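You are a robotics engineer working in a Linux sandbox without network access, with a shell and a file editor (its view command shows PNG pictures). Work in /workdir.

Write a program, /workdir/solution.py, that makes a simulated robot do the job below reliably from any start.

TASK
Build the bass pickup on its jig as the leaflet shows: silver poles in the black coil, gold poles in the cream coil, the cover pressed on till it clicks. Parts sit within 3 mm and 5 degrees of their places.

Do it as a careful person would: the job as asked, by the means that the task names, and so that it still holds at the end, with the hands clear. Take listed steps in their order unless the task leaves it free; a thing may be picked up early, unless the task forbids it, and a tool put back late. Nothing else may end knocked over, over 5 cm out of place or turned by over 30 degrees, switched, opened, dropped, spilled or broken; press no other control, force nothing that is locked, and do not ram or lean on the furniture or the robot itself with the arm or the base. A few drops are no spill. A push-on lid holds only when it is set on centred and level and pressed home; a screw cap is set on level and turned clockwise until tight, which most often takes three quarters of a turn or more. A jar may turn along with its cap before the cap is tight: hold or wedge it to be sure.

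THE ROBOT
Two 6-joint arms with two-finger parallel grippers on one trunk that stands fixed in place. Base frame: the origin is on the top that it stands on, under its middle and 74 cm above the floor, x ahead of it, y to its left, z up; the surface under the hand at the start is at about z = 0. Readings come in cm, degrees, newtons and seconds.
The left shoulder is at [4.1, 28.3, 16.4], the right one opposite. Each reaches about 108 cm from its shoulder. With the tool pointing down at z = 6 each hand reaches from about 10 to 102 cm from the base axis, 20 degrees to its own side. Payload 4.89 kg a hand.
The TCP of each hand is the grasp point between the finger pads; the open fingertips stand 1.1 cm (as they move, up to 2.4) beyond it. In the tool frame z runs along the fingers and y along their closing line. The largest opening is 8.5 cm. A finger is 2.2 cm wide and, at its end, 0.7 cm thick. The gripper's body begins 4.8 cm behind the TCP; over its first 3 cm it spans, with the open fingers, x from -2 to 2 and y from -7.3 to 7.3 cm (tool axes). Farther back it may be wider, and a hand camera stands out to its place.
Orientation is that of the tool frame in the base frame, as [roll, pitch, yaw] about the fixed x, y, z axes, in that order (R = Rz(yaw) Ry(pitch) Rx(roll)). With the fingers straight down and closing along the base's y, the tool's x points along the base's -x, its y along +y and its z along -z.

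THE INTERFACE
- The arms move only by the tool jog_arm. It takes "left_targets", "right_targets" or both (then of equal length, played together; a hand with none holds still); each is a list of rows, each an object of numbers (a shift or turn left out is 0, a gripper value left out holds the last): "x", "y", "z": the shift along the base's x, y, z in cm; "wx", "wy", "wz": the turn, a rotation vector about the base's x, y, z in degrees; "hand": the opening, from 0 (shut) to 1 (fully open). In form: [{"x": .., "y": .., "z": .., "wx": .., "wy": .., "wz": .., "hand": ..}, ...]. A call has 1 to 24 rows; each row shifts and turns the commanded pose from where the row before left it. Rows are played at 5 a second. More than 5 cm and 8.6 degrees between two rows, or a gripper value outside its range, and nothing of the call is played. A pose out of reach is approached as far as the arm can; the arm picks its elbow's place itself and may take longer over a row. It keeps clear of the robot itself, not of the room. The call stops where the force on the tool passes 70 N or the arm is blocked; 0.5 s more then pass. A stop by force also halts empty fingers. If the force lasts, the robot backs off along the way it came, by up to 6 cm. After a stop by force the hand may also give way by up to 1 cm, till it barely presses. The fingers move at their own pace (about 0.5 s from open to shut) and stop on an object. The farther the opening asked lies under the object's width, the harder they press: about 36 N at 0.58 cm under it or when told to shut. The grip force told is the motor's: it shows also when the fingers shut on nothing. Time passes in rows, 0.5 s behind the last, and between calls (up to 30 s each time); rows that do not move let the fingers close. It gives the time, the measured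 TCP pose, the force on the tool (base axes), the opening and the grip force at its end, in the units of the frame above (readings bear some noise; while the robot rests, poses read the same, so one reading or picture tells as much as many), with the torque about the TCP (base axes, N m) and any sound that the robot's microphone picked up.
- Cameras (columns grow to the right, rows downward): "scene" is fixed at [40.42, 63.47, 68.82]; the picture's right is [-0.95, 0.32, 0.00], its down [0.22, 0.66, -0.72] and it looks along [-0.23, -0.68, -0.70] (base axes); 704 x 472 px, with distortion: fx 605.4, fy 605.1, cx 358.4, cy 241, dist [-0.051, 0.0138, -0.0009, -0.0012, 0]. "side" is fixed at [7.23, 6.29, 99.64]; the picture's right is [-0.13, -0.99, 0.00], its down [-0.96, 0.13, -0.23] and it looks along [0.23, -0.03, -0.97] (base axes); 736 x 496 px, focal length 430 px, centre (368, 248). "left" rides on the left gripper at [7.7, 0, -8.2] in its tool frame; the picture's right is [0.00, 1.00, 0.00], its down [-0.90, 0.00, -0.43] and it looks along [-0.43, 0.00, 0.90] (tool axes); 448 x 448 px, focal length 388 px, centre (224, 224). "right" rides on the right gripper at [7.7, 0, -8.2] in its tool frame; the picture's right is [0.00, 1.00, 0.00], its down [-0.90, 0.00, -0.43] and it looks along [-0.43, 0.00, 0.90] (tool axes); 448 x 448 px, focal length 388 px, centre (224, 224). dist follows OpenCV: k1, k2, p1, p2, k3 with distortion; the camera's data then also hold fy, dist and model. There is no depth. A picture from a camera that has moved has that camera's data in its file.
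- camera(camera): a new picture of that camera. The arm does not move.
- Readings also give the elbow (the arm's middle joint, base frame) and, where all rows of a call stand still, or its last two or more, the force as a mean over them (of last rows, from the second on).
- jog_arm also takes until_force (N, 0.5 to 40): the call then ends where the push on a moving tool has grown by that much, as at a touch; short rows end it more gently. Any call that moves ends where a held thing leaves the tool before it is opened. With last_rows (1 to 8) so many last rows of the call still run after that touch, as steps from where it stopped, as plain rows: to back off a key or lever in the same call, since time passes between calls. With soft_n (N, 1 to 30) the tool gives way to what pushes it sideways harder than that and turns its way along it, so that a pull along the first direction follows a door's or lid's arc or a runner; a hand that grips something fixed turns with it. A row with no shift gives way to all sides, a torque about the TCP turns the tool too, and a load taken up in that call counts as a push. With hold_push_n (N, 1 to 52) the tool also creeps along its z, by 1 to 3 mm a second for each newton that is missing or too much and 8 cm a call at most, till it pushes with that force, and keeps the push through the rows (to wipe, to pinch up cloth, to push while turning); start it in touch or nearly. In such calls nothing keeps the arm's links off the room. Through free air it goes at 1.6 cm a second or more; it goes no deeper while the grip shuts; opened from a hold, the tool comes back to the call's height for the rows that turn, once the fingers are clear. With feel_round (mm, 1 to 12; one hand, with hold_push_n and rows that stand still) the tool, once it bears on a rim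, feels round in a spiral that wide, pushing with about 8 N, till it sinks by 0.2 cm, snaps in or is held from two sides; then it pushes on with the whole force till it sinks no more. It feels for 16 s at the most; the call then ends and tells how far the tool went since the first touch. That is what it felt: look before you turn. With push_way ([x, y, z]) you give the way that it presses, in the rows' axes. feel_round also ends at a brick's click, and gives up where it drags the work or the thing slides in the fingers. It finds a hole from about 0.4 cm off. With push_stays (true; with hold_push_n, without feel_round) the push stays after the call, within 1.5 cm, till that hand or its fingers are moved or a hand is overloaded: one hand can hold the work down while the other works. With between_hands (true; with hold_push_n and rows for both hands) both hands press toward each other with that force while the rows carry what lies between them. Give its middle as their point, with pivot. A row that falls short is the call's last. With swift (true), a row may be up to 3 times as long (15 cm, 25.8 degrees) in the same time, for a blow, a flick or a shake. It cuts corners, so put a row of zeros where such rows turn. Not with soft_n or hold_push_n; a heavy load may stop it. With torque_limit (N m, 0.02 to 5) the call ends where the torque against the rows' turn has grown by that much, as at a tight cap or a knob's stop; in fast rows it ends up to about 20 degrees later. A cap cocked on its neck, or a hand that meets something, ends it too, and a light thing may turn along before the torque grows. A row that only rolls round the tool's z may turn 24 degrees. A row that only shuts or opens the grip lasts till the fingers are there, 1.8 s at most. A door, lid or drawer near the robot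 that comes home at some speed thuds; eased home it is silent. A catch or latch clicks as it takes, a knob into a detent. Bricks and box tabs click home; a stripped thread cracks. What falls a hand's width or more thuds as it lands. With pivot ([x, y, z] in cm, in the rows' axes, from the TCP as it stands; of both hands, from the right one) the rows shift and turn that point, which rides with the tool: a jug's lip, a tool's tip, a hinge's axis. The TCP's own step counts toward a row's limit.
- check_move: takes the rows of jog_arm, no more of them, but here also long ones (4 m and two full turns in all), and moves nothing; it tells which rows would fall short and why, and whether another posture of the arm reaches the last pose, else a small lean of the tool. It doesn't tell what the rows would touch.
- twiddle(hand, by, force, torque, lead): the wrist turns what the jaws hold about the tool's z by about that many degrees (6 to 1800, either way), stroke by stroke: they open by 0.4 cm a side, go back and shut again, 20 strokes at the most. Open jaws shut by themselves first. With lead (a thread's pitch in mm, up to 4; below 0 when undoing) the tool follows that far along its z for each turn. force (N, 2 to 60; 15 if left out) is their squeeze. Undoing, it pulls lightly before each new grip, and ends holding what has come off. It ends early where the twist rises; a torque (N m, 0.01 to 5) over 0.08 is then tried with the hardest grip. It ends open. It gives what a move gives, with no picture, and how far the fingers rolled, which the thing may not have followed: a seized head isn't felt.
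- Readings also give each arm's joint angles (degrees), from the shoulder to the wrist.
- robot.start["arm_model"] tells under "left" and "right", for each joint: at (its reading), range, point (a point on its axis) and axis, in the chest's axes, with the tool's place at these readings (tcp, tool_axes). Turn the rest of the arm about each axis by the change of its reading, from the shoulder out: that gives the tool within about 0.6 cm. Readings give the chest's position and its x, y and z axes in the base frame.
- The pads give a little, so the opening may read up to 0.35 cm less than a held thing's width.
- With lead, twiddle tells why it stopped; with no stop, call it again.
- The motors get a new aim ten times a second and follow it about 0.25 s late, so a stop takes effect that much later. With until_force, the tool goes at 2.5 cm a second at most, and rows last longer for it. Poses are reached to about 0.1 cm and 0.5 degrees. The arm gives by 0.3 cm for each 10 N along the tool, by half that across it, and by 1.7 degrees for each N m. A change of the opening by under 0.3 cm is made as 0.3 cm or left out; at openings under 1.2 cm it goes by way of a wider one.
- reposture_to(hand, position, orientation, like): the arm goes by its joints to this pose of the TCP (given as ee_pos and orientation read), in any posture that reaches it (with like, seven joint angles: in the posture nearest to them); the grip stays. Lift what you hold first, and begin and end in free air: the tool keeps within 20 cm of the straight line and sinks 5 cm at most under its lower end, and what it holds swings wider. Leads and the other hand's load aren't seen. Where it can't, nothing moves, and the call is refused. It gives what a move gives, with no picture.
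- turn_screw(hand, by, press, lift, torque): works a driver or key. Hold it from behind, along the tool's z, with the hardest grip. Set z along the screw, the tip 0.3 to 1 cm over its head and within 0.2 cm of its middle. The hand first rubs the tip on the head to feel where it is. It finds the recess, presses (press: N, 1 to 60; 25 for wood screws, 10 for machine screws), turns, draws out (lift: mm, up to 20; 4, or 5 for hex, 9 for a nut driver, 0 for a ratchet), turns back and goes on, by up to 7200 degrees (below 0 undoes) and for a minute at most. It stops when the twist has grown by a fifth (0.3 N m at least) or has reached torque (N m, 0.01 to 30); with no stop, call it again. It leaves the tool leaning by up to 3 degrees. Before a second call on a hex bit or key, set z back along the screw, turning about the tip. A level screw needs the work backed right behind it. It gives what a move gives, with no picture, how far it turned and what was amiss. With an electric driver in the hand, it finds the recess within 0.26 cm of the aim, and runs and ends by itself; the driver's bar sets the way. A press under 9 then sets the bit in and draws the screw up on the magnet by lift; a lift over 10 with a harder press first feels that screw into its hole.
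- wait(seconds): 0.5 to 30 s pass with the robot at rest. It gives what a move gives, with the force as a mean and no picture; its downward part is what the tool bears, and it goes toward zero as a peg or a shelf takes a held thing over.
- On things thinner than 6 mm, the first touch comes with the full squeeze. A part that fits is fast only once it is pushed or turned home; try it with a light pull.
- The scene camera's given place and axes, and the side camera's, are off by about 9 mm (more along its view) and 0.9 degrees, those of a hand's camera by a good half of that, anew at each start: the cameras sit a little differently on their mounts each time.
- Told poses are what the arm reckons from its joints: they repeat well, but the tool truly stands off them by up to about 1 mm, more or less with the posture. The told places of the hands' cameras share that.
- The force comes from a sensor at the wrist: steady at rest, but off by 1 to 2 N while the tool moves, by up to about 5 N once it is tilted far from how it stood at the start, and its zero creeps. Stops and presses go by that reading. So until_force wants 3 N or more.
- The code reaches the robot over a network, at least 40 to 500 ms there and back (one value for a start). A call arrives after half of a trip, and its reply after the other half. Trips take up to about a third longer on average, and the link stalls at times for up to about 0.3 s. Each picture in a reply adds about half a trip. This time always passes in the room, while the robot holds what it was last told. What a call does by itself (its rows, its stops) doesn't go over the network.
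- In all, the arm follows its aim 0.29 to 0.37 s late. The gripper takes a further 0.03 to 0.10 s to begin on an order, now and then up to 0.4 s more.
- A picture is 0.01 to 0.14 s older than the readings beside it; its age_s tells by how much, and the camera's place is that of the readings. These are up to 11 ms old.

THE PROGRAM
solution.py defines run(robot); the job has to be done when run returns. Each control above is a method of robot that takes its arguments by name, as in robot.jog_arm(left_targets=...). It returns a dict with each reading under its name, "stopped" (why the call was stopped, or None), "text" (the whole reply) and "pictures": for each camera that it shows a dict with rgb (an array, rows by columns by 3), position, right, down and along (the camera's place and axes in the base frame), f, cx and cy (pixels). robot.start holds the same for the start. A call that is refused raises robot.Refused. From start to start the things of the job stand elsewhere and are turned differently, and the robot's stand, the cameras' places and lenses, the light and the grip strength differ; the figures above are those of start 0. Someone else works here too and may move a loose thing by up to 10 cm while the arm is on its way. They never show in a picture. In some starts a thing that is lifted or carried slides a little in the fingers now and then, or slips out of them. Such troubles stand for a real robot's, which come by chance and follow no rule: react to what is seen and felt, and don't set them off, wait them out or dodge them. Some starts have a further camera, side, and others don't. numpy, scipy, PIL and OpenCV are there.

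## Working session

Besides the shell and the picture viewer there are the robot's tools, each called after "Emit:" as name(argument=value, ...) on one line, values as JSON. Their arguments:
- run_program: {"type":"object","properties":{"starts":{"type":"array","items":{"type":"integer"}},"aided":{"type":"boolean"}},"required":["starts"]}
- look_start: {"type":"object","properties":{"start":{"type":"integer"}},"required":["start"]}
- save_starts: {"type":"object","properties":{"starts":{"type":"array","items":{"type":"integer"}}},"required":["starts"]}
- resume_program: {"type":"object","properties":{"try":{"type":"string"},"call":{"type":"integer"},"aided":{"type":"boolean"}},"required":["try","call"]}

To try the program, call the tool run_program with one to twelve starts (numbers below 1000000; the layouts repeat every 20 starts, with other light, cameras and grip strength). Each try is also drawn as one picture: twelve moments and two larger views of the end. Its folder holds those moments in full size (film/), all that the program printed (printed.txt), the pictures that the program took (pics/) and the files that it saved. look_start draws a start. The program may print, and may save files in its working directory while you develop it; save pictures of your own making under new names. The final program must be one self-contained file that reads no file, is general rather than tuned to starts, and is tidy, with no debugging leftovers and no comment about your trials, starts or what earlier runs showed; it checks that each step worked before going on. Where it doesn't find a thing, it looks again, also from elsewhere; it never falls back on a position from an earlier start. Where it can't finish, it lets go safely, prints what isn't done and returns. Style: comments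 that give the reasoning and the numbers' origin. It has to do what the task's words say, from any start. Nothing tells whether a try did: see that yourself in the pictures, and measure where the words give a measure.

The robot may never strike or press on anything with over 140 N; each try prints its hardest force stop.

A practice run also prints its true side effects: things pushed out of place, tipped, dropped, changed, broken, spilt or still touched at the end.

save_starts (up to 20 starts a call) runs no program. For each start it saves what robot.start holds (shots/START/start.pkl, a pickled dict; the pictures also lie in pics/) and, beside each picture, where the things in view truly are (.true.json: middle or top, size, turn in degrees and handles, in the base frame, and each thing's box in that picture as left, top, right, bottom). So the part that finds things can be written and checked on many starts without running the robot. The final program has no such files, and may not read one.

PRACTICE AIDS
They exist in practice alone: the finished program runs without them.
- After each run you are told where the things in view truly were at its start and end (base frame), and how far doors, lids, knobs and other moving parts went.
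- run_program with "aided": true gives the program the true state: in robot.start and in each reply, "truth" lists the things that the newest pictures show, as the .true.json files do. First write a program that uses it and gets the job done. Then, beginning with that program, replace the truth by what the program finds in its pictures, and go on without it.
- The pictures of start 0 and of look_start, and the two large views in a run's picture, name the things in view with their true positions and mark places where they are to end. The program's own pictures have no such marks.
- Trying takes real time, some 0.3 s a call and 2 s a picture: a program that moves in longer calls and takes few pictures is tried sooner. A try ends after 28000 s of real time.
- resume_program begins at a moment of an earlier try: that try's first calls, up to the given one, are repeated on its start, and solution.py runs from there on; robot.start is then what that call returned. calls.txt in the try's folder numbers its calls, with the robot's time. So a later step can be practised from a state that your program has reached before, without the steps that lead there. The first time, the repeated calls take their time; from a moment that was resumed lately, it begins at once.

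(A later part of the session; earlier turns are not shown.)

```bash
cd /workdir && cat src/a_head.py src/b_shapes.py
```

```text
"""Builds the bass pickup on its jig: plate, magnet, two coils, eight poles, cover.

Everything is found with the two hand cameras. Each part has a small edge model that is fitted to
the pictures: on the bench before it is gripped, in the fingers just over its seat, and once more
after it is let go. Lengths are in cm, angles in degrees, poses are 4 x 4 matrices.
"""
import collections
import functools
import itertools

import cv2
import numpy as np
from scipy import fft, ndimage, stats
from scipy.spatial.transform import Rotation

UP = np.array([0.0, 0.0, 1.0])
SIGNS = (1, -1)


# ---------------------------------------------------------------- poses

def pose(x=0.0, y=0.0, z=0.0, yaw=0.0, pitch=0.0, roll=0.0):
    T = np.eye(4)
    T[:3, :3] = Rotation.from_euler("ZYX", [yaw, pitch, roll], degrees=True).as_matrix()
    T[:3, 3] = x, y, z
    return T


def nudge(step):
    """The pose made of a shift and a rotation vector (radians)."""
    T = np.eye(4)
    T[:3, :3] = Rotation.from_rotvec(step[3:]).as_matrix()
    T[:3, 3] = step[:3]
    return T


def step_of(T):
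    return np.r_[T[:3, 3], Rotation.from_matrix(T[:3, :3]).as_rotvec()]


def inv(T):
    return np.linalg.inv(T)


def carry(T, points):
    return np.asarray(points) @ T[:3, :3].T + T[:3, 3]


def shifted(T, shift):
    return pose(*shift) @ T


def raised(T, dz):
    return pose(z=dz) @ T


def yaw_of(T):
    return np.degrees(np.arctan2(T[1, 0], T[0, 0]))


def tilt_of(T):
    return np.degrees(np.arccos(np.clip(T[2, 2], -1, 1)))


def wrap(angle, period=360.0):
    return (angle + period / 2) % period - period / 2


def apart(A, B):
    """Distance of two poses in the plane of the bench."""
    return np.linalg.norm(A[:2, 3] - B[:2, 3])


# ---------------------------------------------------------------- the things' shapes
# An edge is sampled as rows of 12 numbers: a point, the edge's direction there, and the normals
# of the two faces that meet in it. It can be seen where one of these faces looks at the camera.

def line(a, b, face1, face2, spacing=0.25):
    a, b = np.array(a, float), np.array(b, float)
    length = np.linalg.norm(b - a)
    n = max(1, round(length / spacing))
    points = a + (np.arange(n)[:, None] + 0.5) / n * (b - a)
    return np.c_[points, np.tile(np.r_[(b - a) / length, face1, face2], (n, 1))]


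def arc(centre, radius, n, start=0, end=360, face=UP, wall=True):
    """A level arc at the rim of a top or bottom face; without a wall, the rim of a hole or a mark."""
    angle = np.radians(start + (end - start) * (np.arange(n) + 0.5) / n)
    out = np.c_[np.cos(angle), np.sin(angle), np.zeros(n)]
    faces = np.tile(face, (n, 1))
    return np.c_[centre + radius * out, np.cross(UP, out), faces, out if wall else faces]


def outline(half_x, half_y, z, corner, at=(0, 0), face=UP, spacing=0.25):
    """A level rectangle with round corners, at the rim of a top or bottom face."""
    x, y = at
    edges = []
    for s in SIGNS:
        a, b = half_x - corner, half_y - corner
        edges.append(line([x - a, y + s * half_y, z], [x + a, y + s * half_y, z], face, [0, s, 0], spacing))
        edges.append(line([x + s * half_x, y - b, z], [x + s * half_x, y + b, z], face, [s, 0, 0], spacing))
    if corner > 0.5:
        for k, (sx, sy) in enumerate([(1, 1), (-1, 1), (-1, -1), (1, -1)]):
            edges.append(arc([x + sx * a, y + sy * b, z], corner, 6, 90 * k, 90 * k + 90, face))
    return np.vstack(edges)


def box(half_x, half_y, z0, z1, at=(0, 0)):
    return np.array([[at[0] - half_x, at[1] - half_y, z0], [at[0] + half_x, at[1] + half_y, z1]])


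def drum(radius, height):
    return [box(radius * x, radius * y, 0, height) for x, y in [(1, 0.44), (0.9, 0.7), (0.7, 0.9), (0.44, 1)]]


def grid(xs, ys, z):
    return np.array([[x, y, z] for x in xs for y in ys], float)


def skin(boxes, spacing):
    """Points all over the boxes' faces."""
    points = []
    for solid in boxes:
        axes = [np.linspace(low, high, int((high - low) / spacing) + 2) for low, high in solid.T]
        cloud = np.array(list(itertools.product(*axes)))
        points.append(cloud[((cloud == solid[0]) | (cloud == solid[1])).any(1)])
    return np.vstack(points)


class Shape:
    """A thing's solid boxes, edges, round posts (x, y, z0, z1, radius) and colour spots.

    Its origin is the middle of its underside and x is its long way.
    """

    def __init__(self, boxes, edges=(), posts=(), spots=None):
        self.boxes, self.edges = boxes, np.vstack([np.zeros((0, 12)), *edges])
        self.posts, self.spots = posts, spots
        self.size = np.ptp(np.vstack(boxes), axis=0)

    def skin(self):
        return skin(self.boxes, 0.5)

    def edges_from(self, eye):
        """The edges that face the eye, with the posts' outlines, which depend on where the eye is."""
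        edges = [self.edges]
        for x, y, z0, z1, radius in self.posts:
            toward = np.array([eye[0] - x, eye[1] - y, 0.0])
            distance = np.linalg.norm(toward) + 1e-9
            toward /= distance
            k = min(radius / distance, 1.0)
            for s in SIGNS:
                p = [x, y, 0] + radius * (k * toward + s * np.sqrt(1 - k * k) * np.cross(UP, toward))
                edges.append(line(p + z0 * UP, p + z1 * UP, toward, toward, 0.15))
        edges = np.vstack(edges)
        sight = eye - edges[:, :3]
        sight /= np.linalg.norm(sight, axis=1, keepdims=True)
        return edges[np.maximum((sight * edges[:, 6:9]).sum(1), (sight * edges[:, 9:]).sum(1)) > 0.15]


# Edges were measured by fitting these models to close views from all round, heights of seats by touch.
HOLES_X = (-2.85, -0.95, 0.95, 2.85)  # pole holes along a coil
ROW_Y = 1.2                           # the coils' axes beside the plate's
JIG_TOP, JIG_PIN_TOP = 2.4, 3.35
PLATE_TOP, RAIL_TOP, PLATE_PIN_TOP = 0.15, 0.75, 1.45
POLE_WIDTH = 0.95
REST_TOP = 1.0                        # of the block that the magnet comes on
CORNERS = list(itertools.product(SIGNS, SIGNS))

JIG = Shape(
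    [box(7.5, 3.8, 0, 0.9), box(6.4, 2.0, 0, 2.3)] + [box(0.2, 0.2, 0, JIG_PIN_TOP, (5.7 * s, 0)) for s in SIGNS],
    # The upper block's rim is rounded, and shows 1 mm under its top.
    [outline(7.5, 3.8, 0.88, 0.3), outline(7.5, 3.8, 0.03, 0.3, face=-UP), outline(6.39, 1.99, 2.3, 0.2)]
    + [arc([6.6 * s, 2.9 * t, 0.98], 0.34, 12, wall=False) for s, t in CORNERS],
    posts=[(5.7 * s, 0, JIG_TOP, JIG_PIN_TOP - 0.3, 0.21) for s in SIGNS],
    spots=grid((-4, -2, 0, 2, 4), (-1, 1), JIG_TOP))

PLATE = Shape(
    [box(5.05, 2.75, 0, PLATE_TOP), box(6.3, 0.75, 0, PLATE_TOP)]
    + [box(3.6, 0.17, 0, RAIL_TOP, (0, 2.08 * s)) for s in SIGNS]
    + [box(0.16, 0.16, 0, PLATE_PIN_TOP, (4.0 * s, ROW_Y * t)) for s, t in CORNERS],
    [line([-4.75, 2.75 * s, PLATE_TOP], [4.75, 2.75 * s, PLATE_TOP], UP, UP) for s in SIGNS]
    + [line([5.05 * s, 0.95 * t, PLATE_TOP], [5.05 * s, 2.45 * t, PLATE_TOP], UP, UP, 0.2) for s, t in CORNERS]
    + [line([5.2 * s, 0.78 * t, PLATE_TOP], [6.05 * s, 0.64 * t, PLATE_TOP], UP, UP, 0.2) for s, t in CORNERS]
    + [line([6.3 * s, -0.35, PLATE_TOP], [6.3 * s, 0.35, PLATE_TOP], UP, UP, 0.15) for s in SIGNS]
    + [arc([5.7 * s, 0, PLATE_TOP], 0.23, 12, wall=False) for s in SIGNS]
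    + [outline(3.6, 0.17, RAIL_TOP - 0.01, 0.05, (0, 2.08 * s), spacing=0.35) for s in SIGNS],
    posts=[(4.0 * s, ROW_Y * t, 0.3, PLATE_PIN_TOP - 0.2, 0.17) for s, t in CORNERS],
    spots=grid((-4.6, -2.7, -1, 0, 1, 2.7, 4.6), (-0.3, 0.3), PLATE_TOP))

MAGNET = Shape(
    [box(3.2, 0.6, 0, 0.6)],
    [outline(3.18, 0.58, 0.58, 0.1, spacing=0.15), outline(3.18, 0.58, 0.02, 0.1, face=-UP)],
    spots=grid(np.linspace(-2.7, 2.7, 9), (-0.25, 0.25), 0.6))

COIL = Shape(
    [box(3.9, 1.13, 0, 1.3), box(4.35, 0.8, 0, 1.3), box(4.58, 0.3, 0, 1.3)],
    [outline(4.6, 1.15, 1.3, 0.92), outline(4.6, 1.15, 0, 0.92, face=-UP, spacing=0.5)]
    + [arc([x, 0, 1.3], 0.48, 16, wall=False) for x in HOLES_X]
    + [arc([4.0 * s, 0, 1.3], 0.19, 8, wall=False) for s in SIGNS],
    spots=grid((-3.6, -1.9, 0, 1.9, 3.6), (-0.65, 0.65), 1.3))

POLE = Shape(
    [box(0.42, 0.42, 0, 2.2)],
    [arc([0, 0, 2.17], 0.45, 24), arc([0, 0, 0.04], 0.46, 20, face=-UP)],
    posts=[(0, 0, 0.15, 2.05, 0.47)],
    spots=grid((-0.18, 0, 0.18), (-0.18, 0, 0.18), 2.2))

# From close by, the two rims of a pole's chamfer show apart.
POLE_FACE = Shape(POLE.boxes, [arc([0, 0, 2.2], 0.395, 24), arc([0, 0, 0], 0.43, 20, face=-UP)])
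POLE_OUTLINE = Shape(POLE.boxes, [arc([0, 0, 2.12], 0.47, 24), arc([0, 0, 0], 0.43, 20, face=-UP)])

# Lying with its y up, it shows the upper half of its rims, and its dark flanks make it look thinner.
POLE_SIDE = Shape(POLE.boxes, [arc([0, 0, z], 0.43, 9, 30, 150) for z in (0.03, 2.17)], posts=[(0, 0, 0.2, 2.0, 0.425)])

COVER = Shape(
    [box(4.92, 2.69, 0, 2.15)],
    [outline(4.9, 2.67, 2.13, 0.36), outline(4.92, 2.69, 0, 0.36, face=-UP, spacing=0.5)]
    + [arc([x, ROW_Y * s, 2.15], 0.525, 12, wall=False) for x in HOLES_X for s in SIGNS],
    spots=grid((-4, -1.9, 0, 1.9, 4), (-2.1, 0, 2.1), 2.15))

# Things that only have to be kept clear of: the poles' rack and the wooden rests.
RACK = Shape(
    [box(6.7, 3.6, 0, 1.3)],
    [outline(6.7, 3.6, 1.28, 0.2)]
    + [arc([x, 2.1 * s, 1.3], 0.51, 12, wall=False) for x in (-5.1, -1.7, 1.7, 5.1) for s in SIGNS])

PLATE_REST = Shape(
    [box(0.3, 1.8, 0, 1.4, (3.0 * s, 0)) for s in SIGNS] + [box(3.0, 0.8, 0, 0.3)],
    [outline(0.3, 1.8, 1.35, 0.05, (3.0 * s, 0), spacing=0.2) for s in SIGNS])

MAGNET_REST = Shape([box(2.5, 1.3, 0, REST_TOP)])

# The camera mast at the robot's origin: its round foot, a block, the bracket over that, and the column.
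MAST = Shape(drum(5.0, 4.2) + [box(3.5, 3.5, 0, 8.4), box(9.3, 2.7, 8.4, 10.7, (-2, 0)), box(9.0, 2.5, 10, 60, (-7, 0))])
ARM_BASE = Shape(drum(7.5, 22))


def tip_reach(gap):
    """How far the fingertips stand beyond the TCP: they swing on 5.7 cm links.

    Fitted to touches on the bench; gives the stated 1.1 cm when open and 2.4 cm when shut.
    """
    return np.sqrt(5.71 ** 2 - (gap / 2 - 0.55) ** 2) - 3.25


def finger_boxes(gap):
    """Pads, finger backs and links in the tool frame, as the hand camera shows them."""
    g, tip = gap / 2, tip_reach(gap)
    sections = [(1.15, 0.0, 0.8, 0.0, 4.0), (1.15, 0.0, 1.5, 1.0, 4.0), (2.0, -0.3, 3.3, 3.3, 9.0)]
    return [box(half_x, (outer - inner) / 2, tip - back, tip - front, (0, s * (g + (outer + inner) / 2)))
            for half_x, inner, outer, front, back in sections for s in SIGNS]


def corners_of(solid):
    return np.array(list(itertools.product(*solid.T)))


def hidden(points, eye, solids):
    """Which points a box hides from the eye. `solids` lists (pose, boxes)."""
    result = np.zeros(len(points), bool)
    for T, boxes in solids:
        back = inv(T)
        start = carry(back, points)
        ray = carry(back, eye) - start + 1e-9
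        for low, high in boxes:
            # Shrunk a little, so that a box doesn't hide its own edges.
            t0, t1 = (low + 0.06 - start) / ray, (high - 0.06 - start) / ray
            enter, leave = np.minimum(t0, t1).max(1), np.maximum(t0, t1).min(1)
            result |= (enter < leave) & (leave > 0) & (enter < 1)
    return result


def distance_to(points, solids):
    """The least distance from any of the points to any box; below 0 inside one."""
    least = np.inf
    for T, boxes in solids:
        local = carry(inv(T), points)
        for low, high in boxes:
            out = np.maximum(low - local, local - high)
            least = min(least, (np.linalg.norm(np.maximum(out, 0), axis=1) + np.minimum(out.max(1), 0)).min())
    return least
```

```bash
cd /workdir && cat src/c_vision.py src/d_search.py
```

```text
# ---------------------------------------------------------------- pictures and model fitting

class Lens:
    """One hand camera: its told place on the tool, how far it truly sits off that, and its colour cast."""

    def __init__(self, picture, tool):
        told = np.eye(4)
        told[:3, :3] = Rotation.from_matrix(np.c_[picture["right"], picture["down"], picture["along"]]).as_matrix()
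        told[:3, 3] = picture["position"]
        self.told, self.error = inv(tool) @ told, np.eye(4)
        self.balance = np.ones(3)


class View:
    """One hand camera picture, with the tool's pose and the fingers' opening at that moment."""

    def __init__(self, picture, lens, tool, gap):
        self.lens, self.tool, self.gap = lens, tool, gap
        self.focal = picture["f"]
        self.centre = np.array([picture["cx"], picture["cy"]]) - 0.5  # pixel middles are whole numbers
        self.image = cv2.GaussianBlur(np.asarray(picture["rgb"], np.float32), (0, 0), 0.7)
        self.size = np.array(self.image.shape[1::-1])
        # Most of a picture is plain, so its median step over 1 px is the grain; an edge must top it.
        grain = np.median(np.linalg.norm(np.diff(self.image, axis=1), axis=2))
        self.faint = max(2.5, 2.0 * grain)

    @property
    def camera(self):
        # Reckoned from the tool, so that picture and fingers share the arm's error of about 1 mm.
        return self.tool @ self.lens.told @ self.lens.error

    @property
    def fingers(self):
        return self.tool, finger_boxes(self.gap)

    def project(self, points):
        local = carry(inv(self.camera), points)
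        return local[..., :2] / np.maximum(local[..., 2:], 1.0) * self.focal + self.centre

    def inside(self, pixels, margin=3):
        return ((pixels > margin) & (pixels < self.size - 1 - margin)).all(-1)

    def sample(self, pixels, image=None):
        pixels = pixels.astype(np.float32)
        return cv2.remap(self.image if image is None else image, pixels[..., 0], pixels[..., 1],
                         cv2.INTER_CUBIC, borderMode=cv2.BORDER_REPLICATE)

    def shows(self, points, solids=()):
        return self.inside(self.project(points)) & ~hidden(points, self.camera[:3, 3], [self.fingers, *solids])

    def clear_of_fingers(self):
        mask = np.ones(self.image.shape[:2], np.float32)
        for solid in finger_boxes(self.gap):
            pixels = self.project(carry(self.tool, corners_of(solid)))
            cv2.fillConvexPoly(mask, cv2.convexHull(pixels.round().astype(np.int32)), 0)
        return cv2.erode(mask, np.ones((9, 9)))


def find_edges(view, shape, T, solids, reach):
    """Looks for the picture's edge within `reach` pixels across each visible edge of the model.

    Returns the model points, their normals in the picture, how far off the edge lies along the
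    normal, and whether there was one.
    """
    edges = shape.edges_from(carry(inv(T), view.camera[:3, 3]))
    edges = edges[view.shows(carry(T, edges[:, :3]), [(T, shape.boxes), *solids])]
    if not len(edges):
        return edges[:, :3], np.zeros((0, 2)), np.zeros(0), np.zeros(0, bool)
    pixels = view.project(carry(T, edges[:, :3]))
    along = view.project(carry(T, edges[:, :3] + 0.01 * edges[:, 3:6])) - pixels
    along /= np.linalg.norm(along, axis=1, keepdims=True) + 1e-12
    normal = along[:, ::-1] * [-1, 1]

    offsets = np.arange(-reach - 1, reach + 1.25, 0.5)
    across = pixels[:, None] + offsets[:, None] * normal[:, None]
    profile = sum(view.sample(across + k * along[:, None]) for k in (-1, 0, 1)) / 3
    strength = np.linalg.norm(profile[:, 2:] - profile[:, :-2], axis=2)
    before, middle, after = strength[:, :-2], strength[:, 1:-1], strength[:, 2:]
    offsets = offsets[2:-2]
    # An edge stands out from the slope of mere shading. Its worth is capped, so that a strong
    # foreign edge doesn't outvote a clear one in the right place.
    peak = (middle >= before) & (middle > after) & (middle > strength.min(1, keepdims=True) + view.faint)
    worth = peak * np.minimum(middle / (4 * view.faint), 1)
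    rows = np.arange(len(edges))

    expected, spread = np.zeros(len(edges)), 0.6 * reach
    if reach > 3:
        # Far from home, all points first vote for one common shift in the picture.
        votes = ndimage.gaussian_filter1d(worth, 1.5 + reach / 8, axis=1)
        steps = np.arange(-reach, reach + 0.5, 1.0)
        shifts = grid(steps, steps, 0)[:, :2]
        shifts = shifts[np.linalg.norm(shifts, axis=1) <= reach]
        columns = np.round((shifts @ normal.T + reach) * 2).astype(int)
        expected, spread = normal @ shifts[votes[rows, columns].sum(1).argmax()], 1.5 + reach / 4
    worth = worth * np.exp(-0.5 * ((offsets - expected[:, None]) / spread) ** 2)
    best = worth.argmax(1)
    a, b, c = before[rows, best], middle[rows, best], after[rows, best]
    off = offsets[best] + 0.25 * (a - c) / np.minimum(a - 2 * b + c, -1e-6)
    return edges[:, :3], normal, off, worth[rows, best] > 0.02


# Leeway of a fit about its first guess (cm along, then radians about the thing's x, y, z).
FLAT = np.array([2.0, 2.0, 0.002, 1e-4, 1e-4, 0.2])    # lying flat at a known height
ROLLED = np.array([2.0, 0.002, 2.0, 1e-4, 0.2, 1e-4])  # the same for a pole on its side, whose y is up
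LEVEL = np.array([2.0, 2.0, 1.0, 1e-4, 1e-4, 0.2])     # level, at any height
FREE = np.array([2.0, 2.0, 2.0, 0.5, 0.5, 0.3])
MOUNT_LEEWAY = np.array([1.0, 1.0, 1.0, 0.02, 0.02, 0.02])  # twice the stated 5 mm and 0.5 degrees


def fit(shape, guess, views, leeway, solids=(), reach=10, lens=None):
    """Moves the model until its edges lie on the pictures'; with `lens`, finds its mount as well.

    Returns the pose and the share of the visible edges that are then found within a pixel.
    """
    T = guess
    stiffness = 1 / np.r_[leeway, MOUNT_LEEWAY if lens else []] ** 2
    for span in [r for r in (24, 16, 10, 6, 4) if r <= reach] + [3, 2, 2]:
        slopes, misses = [], []
        for view in views:
            points, normal, off, found = find_edges(view, shape, T, solids, span)
            points, normal = points[found], normal[found]
            relative = inv(view.camera) @ T
            local = carry(relative, points)
            # How far the edge moves along its normal (px) for each cm that the point moves.
            slope = np.c_[normal, -(normal * local[:, :2]).sum(1) / local[:, 2]] * view.focal / local[:, 2:]
            own = slope @ relative[:3, :3]
            slopes.append(np.c_[own, np.cross(points, own), -slope, -np.cross(local, slope)])
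            misses.append(off[found])
        slopes, misses = np.vstack(slopes)[:, :len(stiffness)], np.concatenate(misses)
        if len(misses) < 8:
            return guess, 0.0
        strayed = np.r_[step_of(inv(guess) @ T), step_of(lens.error) if lens else []]
        step = np.zeros(len(stiffness))
        for scale in (2 * span, span, span / 2, span / 4, span / 4, span / 4):
            # Cauchy weights shed wrong edges. Neighbours share their error, hence the low 0.3.
            weight = 0.3 / (1 + ((misses - slopes @ step) / scale) ** 2)
            step = np.linalg.solve(slopes.T @ (slopes * weight[:, None]) + np.diag(stiffness),
                                   slopes.T @ (weight * misses) - stiffness * strayed)
        T = T @ nudge(step[:6])
        if lens:
            lens.error = lens.error @ nudge(step[6:])
    return T, agreement(shape, T, views, solids)


def fit_close(shape, guess, views, leeway, solids=(), reach=10):
    """Like fit, for pictures from close by, where the light decides which of a pole's edges show."""
    models = (shape,) if shape is not POLE else (POLE_FACE, POLE_OUTLINE) if tilt_of(guess) < 35 else (POLE, POLE_SIDE)
    return max((fit(model, guess, views, leeway, solids, reach) for model in models), key=lambda result: result[1])


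def agreement(shape, T, views, solids=()):
    """The share of the visible edges that are found within a pixel.

    The tool's told pose errs with the arm's posture, so pictures taken from different places
    differ by up to 3 pixels: among several, each may be shifted as a whole.
    """
    hits = []
    for view in views:
        _, normal, off, found = find_edges(view, shape, T, solids, 2 if len(views) == 1 else 4)
        shift = np.zeros(2)
        for scale in (4, 1, 0.5) if len(views) > 1 else ():
            weighted = normal.T * found / (1 + ((off - normal @ shift) / scale) ** 2)
            shift = np.linalg.solve(weighted @ normal + 0.5 * np.eye(2), weighted @ off)
        hits.append(found & (abs(off - normal @ shift) < 1.0))
    hits = np.concatenate(hits)
    # A few stray points at a picture's border prove nothing.
    return hits.sum() / max(len(hits), 0.3 * len(shape.edges))


def colour_at(points, views, solids=()):
    """The median colour of those of the points that the views show, with the cast taken out."""
    colours = [view.sample(view.project(points)[None])[0][view.shows(points, solids)] * view.lens.balance
               for view in views]
    colours = np.vstack(colours)
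    return np.median(colours, axis=0) if len(colours) else np.full(3, np.nan)


# ---------------------------------------------------------------- searching the bench

CELL = 0.1  # cm per pixel of a map; about what a survey picture resolves


def around(T, reach):
    """The area (x from, x to, y from, y to) within this reach of a pose."""
    return T[0, 3] - reach, T[0, 3] + reach, T[1, 3] - reach, T[1, 3] + reach


def bench_map(views, height, area):
    """The views, redrawn as seen from straight above on the plane at this height.

    Returns each cell's place, edge (a complex number: clearness, and twice the direction) and
    colour. Where views overlap, the steepest and nearest counts most.
    """
    x0, x1, y0, y1 = area
    xs, ys = np.meshgrid(np.arange(x0, x1, CELL), np.arange(y0, y1, CELL), indexing="ij")
    cells = np.dstack([xs, ys, np.full(xs.shape, height)])
    edges, colours, total = np.zeros(xs.shape, complex), np.zeros(cells.shape), np.full(xs.shape, 1e-9)
    for view in views:
        pixels = view.project(cells)
        sight = view.camera[:3, 3] - cells
        distance = np.linalg.norm(sight, axis=2)
        weight = view.inside(pixels) * (view.sample(pixels, view.clear_of_fingers()) > 0.9)
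        weight = weight * (sight[..., 2] / distance) ** 6 * (30 / distance) ** 2
        image = view.sample(pixels)
        slope = cv2.Sobel(image, cv2.CV_32F, 0, 1) / 8 + 1j * cv2.Sobel(image, cv2.CV_32F, 1, 0) / 8
        doubled = (slope ** 2).sum(2)
        edges += weight * doubled / (abs(doubled) + (1.5 * view.faint) ** 2)
        colours += weight[..., None] * image * view.lens.balance
        total += weight
    return cells, edges / total, np.maximum(colours / total[..., None], 0.01)


def proposals(shape, views, area, lie):
    """Poses in the area for the shape lying like this, best first: its upper edges are matched at every turn."""
    rim = shape.edges_from(carry(inv(lie), 100 * UP))
    rim = np.c_[carry(lie, rim[:, :3]), rim[:, 3:6] @ lie[:3, :3].T]
    level = np.sort(rim[:, 2])[len(rim) // 2]
    rim = rim[abs(rim[:, 2] - level) < 0.5]
    cells, edges, _ = bench_map(views, level, area)
    length = np.linalg.norm(rim[:, :2], axis=1).max()
    size = [fft.next_fast_len(n + int((length + 1) / CELL)) for n in edges.shape]
    blur = 0.6 + length / 8  # covers the 2 degrees by which the nearest turn can be off
    spectrum = fft.fft2(ndimage.gaussian_filter(edges, blur).astype(np.complex64), size)
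    best, best_yaw = np.full(edges.shape, -np.inf), np.zeros(edges.shape)
    for yaw in [0] if length < 0.5 else range(0, 180, 4):
        along = carry(pose(yaw=yaw), rim[:, 3:6])
        at = np.round(carry(pose(yaw=yaw), rim[:, :3])[:, :2] / CELL).astype(int)
        kernel = np.zeros(size, np.complex64)
        np.add.at(kernel, tuple(at.T), -(along[:, 0] + 1j * along[:, 1]) ** 2 * blur / len(rim))
        score = fft.ifft2(spectrum * fft.fft2(kernel).conj()).real[:edges.shape[0], :edges.shape[1]]
        best_yaw[score > best] = yaw
        best = np.maximum(best, score)
    # True places score 0.35 and more, plain bench under 0.1.
    peaks = np.argwhere((best == ndimage.maximum_filter(best, int(1.0 / CELL))) & (best > 0.15))
    return [pose(*cells[at][:2], 0, best_yaw[at]) @ lie for at in sorted(map(tuple, peaks), key=lambda at: -best[at])]


def largest_patch(mask, least_area):
    labels, count = ndimage.label(ndimage.binary_opening(mask, iterations=2))
    areas = np.bincount(labels.ravel(), minlength=2)[1:] * CELL ** 2
    return labels == areas.argmax() + 1 if areas.max() > least_area else None


def saturation(colour):
    return 1 - colour.min(-1) / colour.max(-1)


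class Thing:
    def __init__(self, name, shape, T):
        self.name, self.shape, self.pose = name, shape, T
        self.seen_close, self.tries = False, 0
        self.views = []  # of a thing that lies askew, the pictures that together give its pose

    @property
    def solid(self):
        return self.pose, self.shape.boxes

    @property
    def outside(self):
        return carry(self.pose, self.shape.skin)

    @property
    def lying(self):
        return tilt_of(self.pose) > 35

    def covers(self, T, margin):
        """Whether the pose lies on this thing, as seen from above."""
        point = carry(inv(self.pose), T[:3, 3])[:2]
        return any(((low[:2] - margin < point) & (point < high[:2] + margin)).all()
                   for low, high in self.shape.boxes if low[2] < 1)


def find_jig(views):
    """The jig's rough pose. One picture at a time, the likeliest first: they don't yet agree with each other."""
    for view in reversed(views):
        fits = [fit(JIG, T, [view], LEVEL) for T in proposals(JIG, [view], (5, 45, -25, 30), pose())[:3]]
        T, quality = max(fits, key=lambda result: result[1], default=(None, 0))
        if quality > 0.55:
            return pose(*T[:2, 3], 0, yaw_of(T))
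    return None


def find_leaflet(views, area):
    """The leaflet's board, by the foot of its white paper. Its drawings look like the parts."""
    cells, _, colours = bench_map(views, 0.0, area)
    # Most bright cells are the bench's pale wood, and paper is bluer than that by 0.3.
    bright, warmth = colours.min(2) > 0.6, np.log(colours[..., 0] / colours[..., 2])
    paper = largest_patch(bright & (warmth < np.median(warmth[bright]) - 0.18) & (cells[..., 0] > 35), 30)
    if paper is None:
        return None
    columns = np.flatnonzero(paper.any(0))[::3]
    foot = cells[paper.argmax(0)[columns], columns]
    slope, offset = stats.siegelslopes(foot[:, 0], foot[:, 1])
    middle, half = (foot[0, 1] + foot[-1, 1]) / 2, (foot[-1, 1] - foot[0, 1]) / 2 + 5
    # The board is 27 cm high and leans back by 0.7 cm for each cm up: a flight of steps.
    steps = [box(12 - 0.35 * z, half, z, z + 3, (11.5 + 0.35 * z, 0)) for z in range(0, 27, 3)]
    return Thing("leaflet", Shape(steps), pose(offset + slope * middle, middle, 0, -np.degrees(np.arctan(slope))))


def name_by_colour(shape, T, views, solids=()):
    """What an upright thing of this shape is, or None where its colour shows it to be something else.

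    Colours count in units of the jig's green.
    """
    if shape in (RACK, PLATE_REST):
        return "rack" if shape is RACK else "plate rest"
    if shape is POLE:
        # Seen from straight above, a top glares white; so the yellowest view decides.
        tops = np.array([colour_at(carry(T, shape.spots), [view], solids) for view in views])
        tops = tops[tops[:, 0] > (0.5 if len(views) > 1 else 0.15)]  # from close by it may mirror the dark hand
        if not len(tops):
            return None
        # From close by, silver stays under 0.2 and gold over 1.0; the bench's wood lies between.
        warmth = np.log(tops[:, 0] / tops[:, 2]).max()
        return "gold pole" if warmth > 0.7 else "silver pole" if warmth < 0.35 or len(views) > 1 else None
    colour = colour_at(carry(T, shape.spots), views, solids)
    red, green, blue = colour
    if shape is COVER:
        return "cover" if red > 1.7 * max(green, blue) else None
    if shape is COIL:
        return "black coil" if colour.max() < 0.7 else "cream coil" if colour.min() > 0.7 else None
    if shape is MAGNET:
        return "magnet" if saturation(colour) < 0.25 and 0.25 < green < 1.1 else None
    return "plate"


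# For each shape: the height it comes at, how many to look for, and the agreement that true ones reach.
SOUGHT = [(COVER, 0, 1, 0.7), (RACK, 0, 1, 0.75), (COIL, 0, 2, 0.68), (MAGNET, REST_TOP, 1, 0.7),
          (PLATE_REST, 0, 1, 0.75), (POLE, 0, 10, 0.6)]


def showing(views, T):
    return [view for view in views if view.inside(view.project(T[:3, 3]), margin=-30)]


def find_upright(views, area, known):
    """The things that stand upright in the area, apart from those that are known already."""
    found = []
    for shape, height, most, enough in SOUGHT:
        count, tries = sum(thing.shape is shape for thing in known), 0
        for guess in proposals(shape, views, area, pose(z=height)) if count < most else []:
            # The plate may lie over one of the larger things, and the magnet lies over its rest.
            others = [thing for thing in known + found if shape is POLE or thing.shape not in (PLATE, MAGNET_REST)]
            seen_in = showing(views, guess)
            if not seen_in or any(thing.covers(guess, 1.1 if thing.shape is POLE else 0.55) for thing in others):
                continue
            solids = [thing.solid for thing in known + found if apart(thing.pose, guess) < 16]
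            T, quality = fit(shape, guess, seen_in, FLAT if shape is POLE else LEVEL, solids, reach=4)
            # The arm knows the bench's height better than the pictures do.
            base = height if T[2, 3] > height / 2 else 0
            name = quality > enough and abs(T[2, 3] - base) < 0.4 and name_by_colour(shape, T, seen_in, solids)
            if name and tilt_of(T) < 2:
                found.append(Thing(name, shape, raised(T, base - T[2, 3])))
                count += 1
            tries += 1
            if count == most or tries > most + 12:
                break
    return found


def end_contrast(T, views):
    """How much a lying pole's look differs from what is beyond its ends. A longer thing's edges go on there."""
    strips = [carry(T, grid(np.linspace(-0.35, 0.35, 5), [0.2], z)) for z in (-0.5, 0.5, 1.7, 2.7)]
    looks = [np.log([view.sample(view.project(strip)[None])[0] + 10 for strip in strips])
             for view in views if view.shows(np.vstack(strips)).all()]
    return np.median([abs(look[::2] - look[1::2]).max(2).mean(1) for look in looks], axis=0).min() if looks else 0


def find_lying_pole(views, area, known):
    """A pole that lies on its side, on the bench or else on top of a thing; or None."""
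    x0, x1, y0, y1 = area
    near = [thing for thing in known if x0 - 8 < thing.pose[0, 3] < x1 + 8 and y0 - 8 < thing.pose[1, 3] < y1 + 8]
    solids = [thing.solid for thing in near]
    tops = {round(T[2, 3] + high[2], 1) for T, boxes in solids for low, high in boxes
            if high[2] < 3 and (high - low)[:2].min() > 2}
    for top in [0, *sorted(tops, reverse=True)]:
        for guess in proposals(POLE_SIDE, views, area, pose(0, 1.1, top + POLE_WIDTH / 2, roll=90)):
            axis, seen_in = carry(guess, np.outer([1.1, 0.4, 1.8], UP)), showing(views, guess)
            borne = top == 0 or distance_to(axis[:1] - POLE_WIDTH / 2 * UP, solids) < 0.1
            if borne and distance_to(axis, solids) > 0.3 and end_contrast(guess, seen_in) > 0.2:
                T, quality = fit(POLE_SIDE, guess, seen_in, ROLLED, solids, reach=4)
                note("lying?", top, round(quality, 2), carry(T, [0, 0, 1.1]).round(1), len(seen_in), round(float(end_contrast(T, seen_in)), 2))
                # On the jig, other edges can mimic a pole's, so more is asked there.
                if quality > (0.85 if top else 0.7) and end_contrast(T, seen_in) > 0.3:
                    return Thing("fallen pole", POLE, T)
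    return None


def about_middle(shape, T):
    return pose(z=shape.size[2] / 2) @ T @ pose(z=-shape.size[2] / 2)


def find_askew(name, shape, views, area, known):
    """One of the larger parts, which may lean on something, lie on top of it, or lie on its side; or None."""
    solids = [thing.solid for thing in known]

    def rests(T, slack):
        """Whether it is on the bench or on a thing, and sunk into neither. The plate may hide what bears it."""
        points = carry(T, shape.skin)
        return -slack < min(points[:, 2].min(), distance_to(points, solids)) < slack + (2.2 if shape is PLATE else 0)

    def ranked(guesses):
        fits = [fit(shape, T, showing(views, T), FREE, solids)
                for T in guesses if rests(T, 1.5) and showing(views, T)]
        return sorted((result for result in fits if rests(result[0], 0.4)), key=lambda result: -result[1])

    _, width, height = shape.size
    lies = [pose()] + [pose(0, s * height / 2, width / 2, roll=90 * s) for s in {PLATE: (), COVER: SIGNS}.get(shape, (1,))]
    # The things on the bench offer ledges up to the finished pickup's height.
    best = ranked([T for lie in lies for ledge in (0, 1.1, 2.3, 3.4, 4.5)
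                   for T in proposals(shape, views, area, raised(lie, ledge))[:3]])[:3]
    tilts = [pose(pitch=12 * s) for s in SIGNS] + [pose(roll=18 * s) for s in SIGNS]
    best += ranked([T @ about_middle(shape, tilt) for T, _ in best for tilt in tilts])
    for T, quality in sorted(best, key=lambda result: -result[1]):
        if T[2, 2] < 0 and shape not in (PLATE, COVER):  # the others are alike above and below
            T = T @ about_middle(shape, pose(roll=180))
        thing = Thing(name, shape, T)
        thing.views = showing(views, T)
        note("askew", name, round(quality, 2), T[:3, 3].round(1), round(tilt_of(T)))
        if quality > 0.7 and (thing.lying or name_by_colour(shape, T, thing.views, solids) == name):
            return thing
    return None
```

```bash
cd /workdir && cat src/e_hand.py src/f_bench.py
```

```text
# ---------------------------------------------------------------- the arms

class Unfinished(Exception):
    """The job can't go on; the text says why."""


class Setback(Exception):
    """Something went wrong that a fresh look and another try may put right."""


FULL_GAP = 8.5
FINGERS_DOWN = np.diag([-1.0, 1.0, -1.0, 1.0])  # at yaw 0 the camera is on the robot's side
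CAMERA_AT, CAMERA_ALONG = np.array([7.7, 0.0, -8.1]), np.array([-0.43, 0.0, 0.90])
# From the arm model: the wrist is this far behind the TCP, and this far inside the arm's plane.
WRIST_BACK, WRIST_ASIDE = 24.2, 13.4
AHEAD, AWAY = 20, 130  # swings for parking: clear of the work, and clear of the bench round the arm's own base
BEAR = 0.3             # commanded this far into the work, the hand bears on it with about 8 N


def tool_pose(position, yaw, lean=0.0):
    """Fingers down; a positive lean swings them away from the camera, which then looks flatter."""
    return pose(*position, yaw, -lean) @ FINGERS_DOWN


def viewpoint(target, distance, yaw, lean):
    """The tool's pose from which the camera looks at the target. A lean of -25 looks straight down."""
    turn = tool_pose([0, 0, 0], yaw, lean)
    return tool_pose(np.asarray(target) - carry(turn, CAMERA_AT + distance * CAMERA_ALONG), yaw, lean)


def backed_off(tool, distance):
    return tool @ pose(z=-distance)


@functools.lru_cache
def hand_skin(gap):
    """The hand's outside in the tool frame: fingers, knuckles, body, camera and the block opposite it."""
    fingers = finger_boxes(gap)
    body = [box(1.2, 6.4 + gap / 9, -8.5, -5.5), box(3.8, 4.0, -22, -7.8),
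            box(1.8, 1.5, -11, -7.5, (8.4, 0)), box(1.0, 1.5, -11, -7, (-4.3, 0))]
    return np.vstack([skin(fingers[:4], 0.6), skin(fingers[4:] + body, 2.0)])


class Hand:
    """One arm with its gripper and camera."""

    def __init__(self, robot, side):
        self.robot, self.side = robot, side
        self.outward = 1 if side == "left" else -1
        self.base = np.array(robot.start["arm_model"][side]["point"][0][:2])
        self.heard = ""
        self.read(robot.start)
        self.lens = Lens(robot.camera(camera=side)["pictures"][side], self.tool)
        self.aim = self.tool                # the commanded pose, which rows start from
        self.thing, self.held = None, None  # what it holds, and that thing's pose in the tool frame

    def read(self, reply):
        self.reply = reply
        roll, pitch, yaw = reply[self.side + "_orientation"]
        self.tool = pose(*reply[self.side + "_ee_pos"], yaw, pitch, roll)
        self.gap = reply[self.side + "_finger_gap"]
        self.force = np.array(reply[self.side + "_force"])
        self.heard += str(reply.get("heard", ""))

    @property
    def outside(self):
        """Points all over the hand and what it holds, in the tool frame."""
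        points = hand_skin(round(self.gap, 1))
        return np.vstack([points, carry(self.held, self.thing.shape.skin)]) if self.thing else points

    # ------------------------------------------------------------ the arm's posture

    def heading(self, tool):
        """Where the arm points for this pose of the tool."""
        x, y = backed_off(tool, WRIST_BACK)[:2, 3] - self.base
        return np.degrees(np.arctan2(y, x) + self.outward * np.arcsin(min(WRIST_ASIDE / np.hypot(x, y), 1)))

    def twist(self, tool):
        """About the last joint's angle for this pose; its range is +-175 degrees."""
        return wrap(yaw_of(tool @ FINGERS_DOWN) - self.heading(tool))

    def wrist(self, tool):
        """The middles of the wrist's three housings, each about 5 cm in radius."""
        across = pose(yaw=self.heading(tool))[:3, 1]
        back = np.cross(across, tool[:3, 2])
        last = backed_off(tool, WRIST_BACK)[:3, 3]
        first = last + 10 * back / np.linalg.norm(back)
        return np.array([last, first, first + self.outward * WRIST_ASIDE * across])

    def suits(self, tool):
        """Whether the last joint has room, and the wrist stays off the arm's upper link and the bench."""
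        wrist = self.wrist(tool)
        return abs(self.twist(tool)) < 160 and np.linalg.norm(wrist[0, :2] - self.base) > 24.5 and wrist[:, 2].min() > 12

    def parking(self, swing):
        """High up, with the arm swung this far outward from straight ahead."""
        angle = np.radians(swing) - np.arcsin(WRIST_ASIDE / 42)
        x, y = self.base + 42 * np.array([np.cos(angle), self.outward * np.sin(angle)])
        return tool_pose([x, y, 34], swing * self.outward)

    @property
    def swing(self):
        """How far out the arm is parked, or None if it isn't."""
        swing = self.outward * self.heading(self.aim)
        parked = swing > AHEAD - 2 and np.linalg.norm((self.parking(swing) - self.aim)[:3, 3]) < 2
        return swing if parked else None

    # ------------------------------------------------------------ moving

    def rows(self, path, step, turn):
        """(row, pose) pairs from the commanded pose along the path; yaw and lean change evenly."""
        rows, last = [], self.aim
        for goal in path:
            start = last
            yaws = np.array([self.heading(T) + self.twist(T) for T in (start, goal)])
            leans = [step_of(pose(yaw=-yaw) @ T @ FINGERS_DOWN)[3:] for T, yaw in zip((start, goal), yaws)]
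            angle = abs(yaws[1] - yaws[0]) + np.degrees(np.linalg.norm(leans[1] - leans[0]))
            n = int(np.ceil(max(np.linalg.norm(goal[:3, 3] - start[:3, 3]) / step, angle / turn) - 1e-3))
            for k in range(1, n + 1):
                mix = np.array([1 - k / n, k / n])
                T = pose(*mix @ [start[:3, 3], goal[:3, 3]], mix @ yaws)
                T = T @ nudge(np.r_[0, 0, 0, mix @ leans]) @ FINGERS_DOWN
                # The robot takes rows to two decimals; following suit keeps the errors from adding up.
                change = np.r_[T[:3, 3] - last[:3, 3], np.degrees(step_of(T @ inv(last))[3:])].round(2)
                T[:3, 3] = last[:3, 3] + change[:3]
                T[:3, :3] = Rotation.from_rotvec(change[3:], degrees=True).as_matrix() @ last[:3, :3]
                rows.append((dict(zip(("x", "y", "z", "wx", "wy", "wz"), change.tolist())), T))
                last = T
        return rows

    def can_follow(self, path):
        rows = [row for row, _ in self.rows(path, 18.0, 45.0)]
        if not 0 < len(rows) <= 24:
            return not rows
        return "every row is in reach" in self.robot.check_move(**{self.side + "_targets": rows})["text"]

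    def jog(self, rows, **options):
        """Plays the rows. Returns why the arm stopped early, or None."""
        for first in range(0, len(rows), 24):
            batch = rows[first:first + 24]
            self.read(self.robot.jog_arm(**{self.side + "_targets": [row for row, _ in batch]}, **options))
            self.aim, stopped = batch[-1][1], self.reply["stopped"]
            off = np.linalg.norm((self.aim - self.tool)[:3, 3])
            if off > 1.5 and "feel_round" not in options:
                stopped = stopped or "it fell short"
            # With nothing pushing on it, the tool is within 0.1 cm of where it is commanded to.
            if stopped or off > 0.2 and np.linalg.norm(self.force) < 3:
                self.aim = self.tool
            if self.thing and (self.gap < 0.25 or "left the tool" in str(stopped)):
                raise Setback(f"the {self.lose().name} slipped out")
            if stopped:
                return stopped
        return None

    def move(self, *path, step=4.0, gap=None):
        # A still row at the end lets the arm settle: a picture is up to 0.14 s older than its pose.
        rows = self.rows(path, min(step, 2.5) if self.thing else step, 8.0)
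        rows.append(({}, rows[-1][1] if rows else self.aim))
        if gap is not None:
            rows[0][0]["hand"] = gap / FULL_GAP
        stopped = self.jog(rows)
        if stopped:
            raise Setback(f"the {self.side} arm stopped: {stopped}")

    def swing_to(self, swing):
        if abs(swing - self.swing) > 2:
            self.move(*map(self.parking, np.linspace(self.swing, swing, 7)))

    def probe(self, shift):
        """Creeps along the shift until it touches with 5 N. Returns whether it did."""
        start = self.aim
        rows = self.rows([shifted(start, shift)], 0.2, 8.0)
        stopped = rows and self.jog(rows + [({}, rows[-1][1])], until_force=5)
        if stopped and "row's line" in stopped:
            self.aim = shifted(start, shift * ((self.tool - start)[:3, 3] @ shift) / (shift @ shift))
        return bool(stopped)

    def lower(self, height):
        """Goes straight down until it bears on something, or the TCP is at this height.

        A touch backs off by a varying amount. So the arm, which gives 0.3 cm for 10 N, is then
        commanded a little further: that reads the true height, and takes a part over a chamfer.
        """
        for _ in range(4):
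            if self.aim[2, 3] < height + 0.05 or not self.probe((height - self.aim[2, 3]) * UP):
                break
            self.move(raised(self.aim, -BEAR))
            if self.tool[2, 3] - self.aim[2, 3] > BEAR / 2:
                break

    def ease(self):
        """Takes the push off."""
        self.move(raised(self.aim, self.tool[2, 3] - self.aim[2, 3] + 0.05))

    def feel(self):
        """Feels 3 mm round for the opening under what the hand holds, and pushes it in."""
        if not self.jog([({}, self.aim)] * 2, hold_push_n=8, feel_round=3, push_way=[0, 0, -1]):
            # The search ran out with its push still on. Off the work, the tool shows where it is commanded to.
            self.aim = self.tool
            self.move(raised(self.aim, 0.5))
            self.aim = self.tool

    # ------------------------------------------------------------ fingers and camera

    def set_gap(self, gap):
        self.jog([({"hand": min(gap / FULL_GAP, 1.0)}, self.aim)])

    def lose(self):
        thing, self.thing = self.thing, None
        thing.pose = self.tool @ self.held
        return thing

    def let_go(self, spare):
        """Opens by so much and draws back along the fingers."""
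        if self.thing:
            self.lose()
        self.set_gap(self.gap + spare)
        self.move(backed_off(self.aim, 1.5), backed_off(self.aim, 4.5), step=1.0)

    def look(self):
        return View(self.robot.camera(camera=self.side)["pictures"][self.side], self.lens, self.tool, self.gap)


# ---------------------------------------------------------------- what is on the bench

JIG_LEEWAY = np.array([2.0, 2.0, 0.05, 0.003, 0.003, 0.2])  # on the bench, as well as the arm knows that


class Bench:
    """The two hands, and every thing's place as last seen."""

    def __init__(self, robot):
        self.hands = [Hand(robot, "left"), Hand(robot, "right")]
        self.tall = [Thing("mast", MAST, pose())]  # things that paths must go round
        self.built = []                            # the jig and the parts on it
        self.loose = []
        self.failed_grips = []                     # tool poses that are better not tried again
        self.working = self.hands[0]               # the hand that the other has last made way for

    @property
    def jig(self):
        return self.built[0]

    def solids(self, near, *left_out):
        return [thing.solid for thing in self.built + self.loose
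                if thing not in left_out and apart(thing.pose, near) < 20]

    def other(self, hand):
        return self.hands[1 - self.hands.index(hand)]

    # ------------------------------------------------------------ getting about

    def room_from_tall(self, hand, tool, points):
        """check_move keeps the wrist off the mast, which is part of the robot, but not off the leaflet."""
        tall = [thing.solid for thing in self.tall]
        return min(distance_to(carry(tool, points), tall), distance_to(hand.wrist(tool), tall[1:]) - 6)

    def route(self, hand, goal, *onward):
        """A path over everything low and round everything tall that the arm can follow, or None."""
        points = hand.outside
        # The finished pickup is 4.8 cm tall.
        height = max([4.8] + [thing.outside[:, 2].max() for thing in self.loose]) + 1.2
        first, last = (raised(T, max(0, height - carry(T, points)[:, 2].min())) for T in (hand.aim, goal))
        # Between x = 21 and 32 the hand can spin freely: its camera stands out by 10 cm.
        free_first, free_last = (pose(x=np.clip(T[0, 3], 21, 32) - T[0, 3]) @ T for T in (first, last))
        middle = [pose(28 - T[0, 3], -T[1, 3]) @ T for T in (first, last)]
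        # Leaving or entering a tight place is fine; the way between must be no tighter.
        least = min([2.0] + [self.room_from_tall(hand, T, points) - 0.3 for T in (hand.aim, goal)])
        for between in [], [free_first, free_last], [free_first, *middle, free_last]:
            path = [first, *between, last, goal]
            if (all(self.room_from_tall(hand, T, points) >= least for _, T in hand.rows(path, 2.0, 12.0))
                    and hand.can_follow([*path, *onward])):
                return path
        return None

    def park(self, hand):
        if hand.swing is None:
            hand.move(*self.route(hand, hand.parking(AHEAD)) or [raised(hand.aim, 10), hand.parking(AHEAD)])

    def make_way(self, hand, goal):
        """Parks the other arm, right round where the goal is near its base, and brings this one back."""
        self.working, other = hand, self.other(hand)
        self.park(other)
        if np.linalg.norm(goal[:2, 3] - other.base) < 32:
            other.swing_to(AWAY)
        if hand.swing:
            hand.swing_to(AHEAD)

    # ------------------------------------------------------------ looking

    def views_from(self, hand, places, most=None):
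        """Pictures from those of the places that the open hand can get to."""
        views = []
        for place in places:
            if len(views) != most and self.room_from_tall(hand, place, hand_skin(FULL_GAP)) > 1.5:
                self.make_way(hand, place)
                if hand.gap < FULL_GAP - 0.5:
                    hand.set_gap(FULL_GAP)
                path = self.route(hand, place)
                if path:
                    hand.move(*path)
                    views.append(hand.look())
        return views

    def wide_views(self, hand, shift=0.0):
        """Four pictures from 32 cm up, 37 cm square, that overlap by half."""
        return self.views_from(hand, [viewpoint([x + shift, (y + shift) * hand.outward, 0], 32, 0, -22)
                                      for x, y in [(38, 27), (20, 27), (38, 9), (22, 4)]])

    def rear_view(self, hand, shift=0.0):
        """The strip beside the mast, seen from in front."""
        return self.views_from(hand, [viewpoint([6, (15 + shift) * hand.outward, 0], 32, -170 * hand.outward, -5)])

    def calibrate(self, hand, wide_views):
        """Finds the jig, and from views all round it how this hand's camera sits and tints."""
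        jig, views = find_jig(wide_views), []
        if jig is None:
            raise Unfinished("the jig wasn't found")
        for distance in 19.5, 23.0:
            # Turning the hand shows a sideways error of the mount, leaning it an error in depth.
            turns = [(90, 15), (0, -15), (-90, 15), (-90, -25), (-175, 0)]
            views += self.views_from(hand, [viewpoint(carry(jig, 2 * UP), distance, yaw * hand.outward, lean)
                                            for yaw, lean in turns])
            for reach in 24, 16:
                jig, quality = fit(JIG, jig, views, JIG_LEEWAY, reach=reach, lens=hand.lens)
            if quality > 0.8:
                break
        else:
            raise Unfinished(f"the {hand.side} camera's pictures of the jig don't agree")
        jig, _ = fit(JIG, jig, views + wide_views, JIG_LEEWAY, reach=6, lens=hand.lens)
        # Under white light the jig's wood has 1.27 times its green in red and 0.69 in blue.
        hand.lens.balance = np.array([1.27, 1.0, 0.69]) / colour_at(carry(jig, JIG.spots), views + wide_views)
        # The jig's y is made to point to its lettered side, whose brightness varies the more.
        strips = [carry(jig, grid(np.arange(-3, 3, 0.05), s * np.array([2.8, 3.0, 3.2]), 0.9)) for s in SIGNS]
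        busy = [np.mean([view.sample(view.project(strip)[None])[0, :, 1].std() for view in views]) for strip in strips]
        self.built = [Thing("jig", JIG, jig @ pose(yaw=180 * np.argmax(busy)))]

    @property
    def area(self):
        """This station's part of the bench. The next one's small parts, some much like poles, begin 36 cm to the left."""
        y = self.jig.pose[1, 3]
        return -6, 56, y - 44, y + 35

    def get_ready(self):
        views = []
        for hand in self.hands:
            wide = self.wide_views(hand)
            self.calibrate(hand, wide)
            views += wide + self.rear_view(hand)
        self.tall += filter(None, [find_leaflet(views, (-6, 60, -40, 40))])
        self.take_stock(views, self.area)

    def take_stock(self, views, area, missed=None):
        """Finds the loose parts in the area anew; the missed one also if it has fallen over."""
        x0, x1, y0, y1 = area
        old = [thing for thing in self.loose if thing.shape not in (RACK, PLATE_REST, MAGNET_REST)
               and x0 + 2 < thing.pose[0, 3] < x1 - 2 and y0 + 2 < thing.pose[1, 3] < y1 - 2]
        self.loose = [thing for thing in self.loose if thing not in old]
        bases, found = [Thing("arm base", ARM_BASE, pose(*hand.base)) for hand in self.hands], []

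        def known():
            return self.tall + bases + self.built + self.loose + found

        if all(thing.shape is not PLATE for thing in known()):  # it mostly leans on another part
            found += filter(None, [find_askew("plate", PLATE, views, area, known())])
        found += [thing for thing in find_upright(views, area, known())
                  if thing.shape is not POLE or thing.pose[1, 3] < self.area[3]]
        if missed and missed.shape is POLE:
            if sum(thing.shape is POLE for thing in known()) < 2 * len(HOLES_X):
                found += filter(None, [find_lying_pole(views, area, known())])
        elif missed and all(thing.name != missed.name for thing in known()):
            found += filter(None, [find_askew(missed.name, missed.shape, views, area, known())])
        for thing in found:
            for before in old:
                if before.shape is thing.shape and before.lying == thing.lying and apart(before.pose, thing.pose) < 0.5:
                    thing.tries, thing.seen_close = before.tries, before.seen_close
                    thing.name = before.name if before.seen_close else thing.name
            if thing.shape is MAGNET and thing.pose[2, 3] == REST_TOP:
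                self.loose.append(Thing("magnet rest", MAGNET_REST, raised(thing.pose, -REST_TOP)))
        self.loose += found
        note("stock", [(t.name, t.pose[:3, 3].round(1).tolist(), round(tilt_of(t.pose))) for t in found])

    def survey(self, missed, shift):
        views = [view for hand in self.hands for view in self.wide_views(hand, shift) + self.rear_view(hand, shift)]
        self.take_stock(views, self.area, missed)

    def look_round(self, T, missed=None):
        """Takes stock within 14 cm of this place, from three sides: further than a thing gets moved."""
        views = []
        for hand in self.working, self.other(self.working):
            places = [viewpoint([*T[:2, 3], 0], 30, yaw * hand.outward, lean)
                      for lean in (-12, 5) for yaw in (80, -20, -110, -170)]
            views += self.views_from(hand, filter(hand.suits, places), 3 - len(views))
            if len(views) >= 2:
                return self.take_stock(views, around(T, 14), missed)
```

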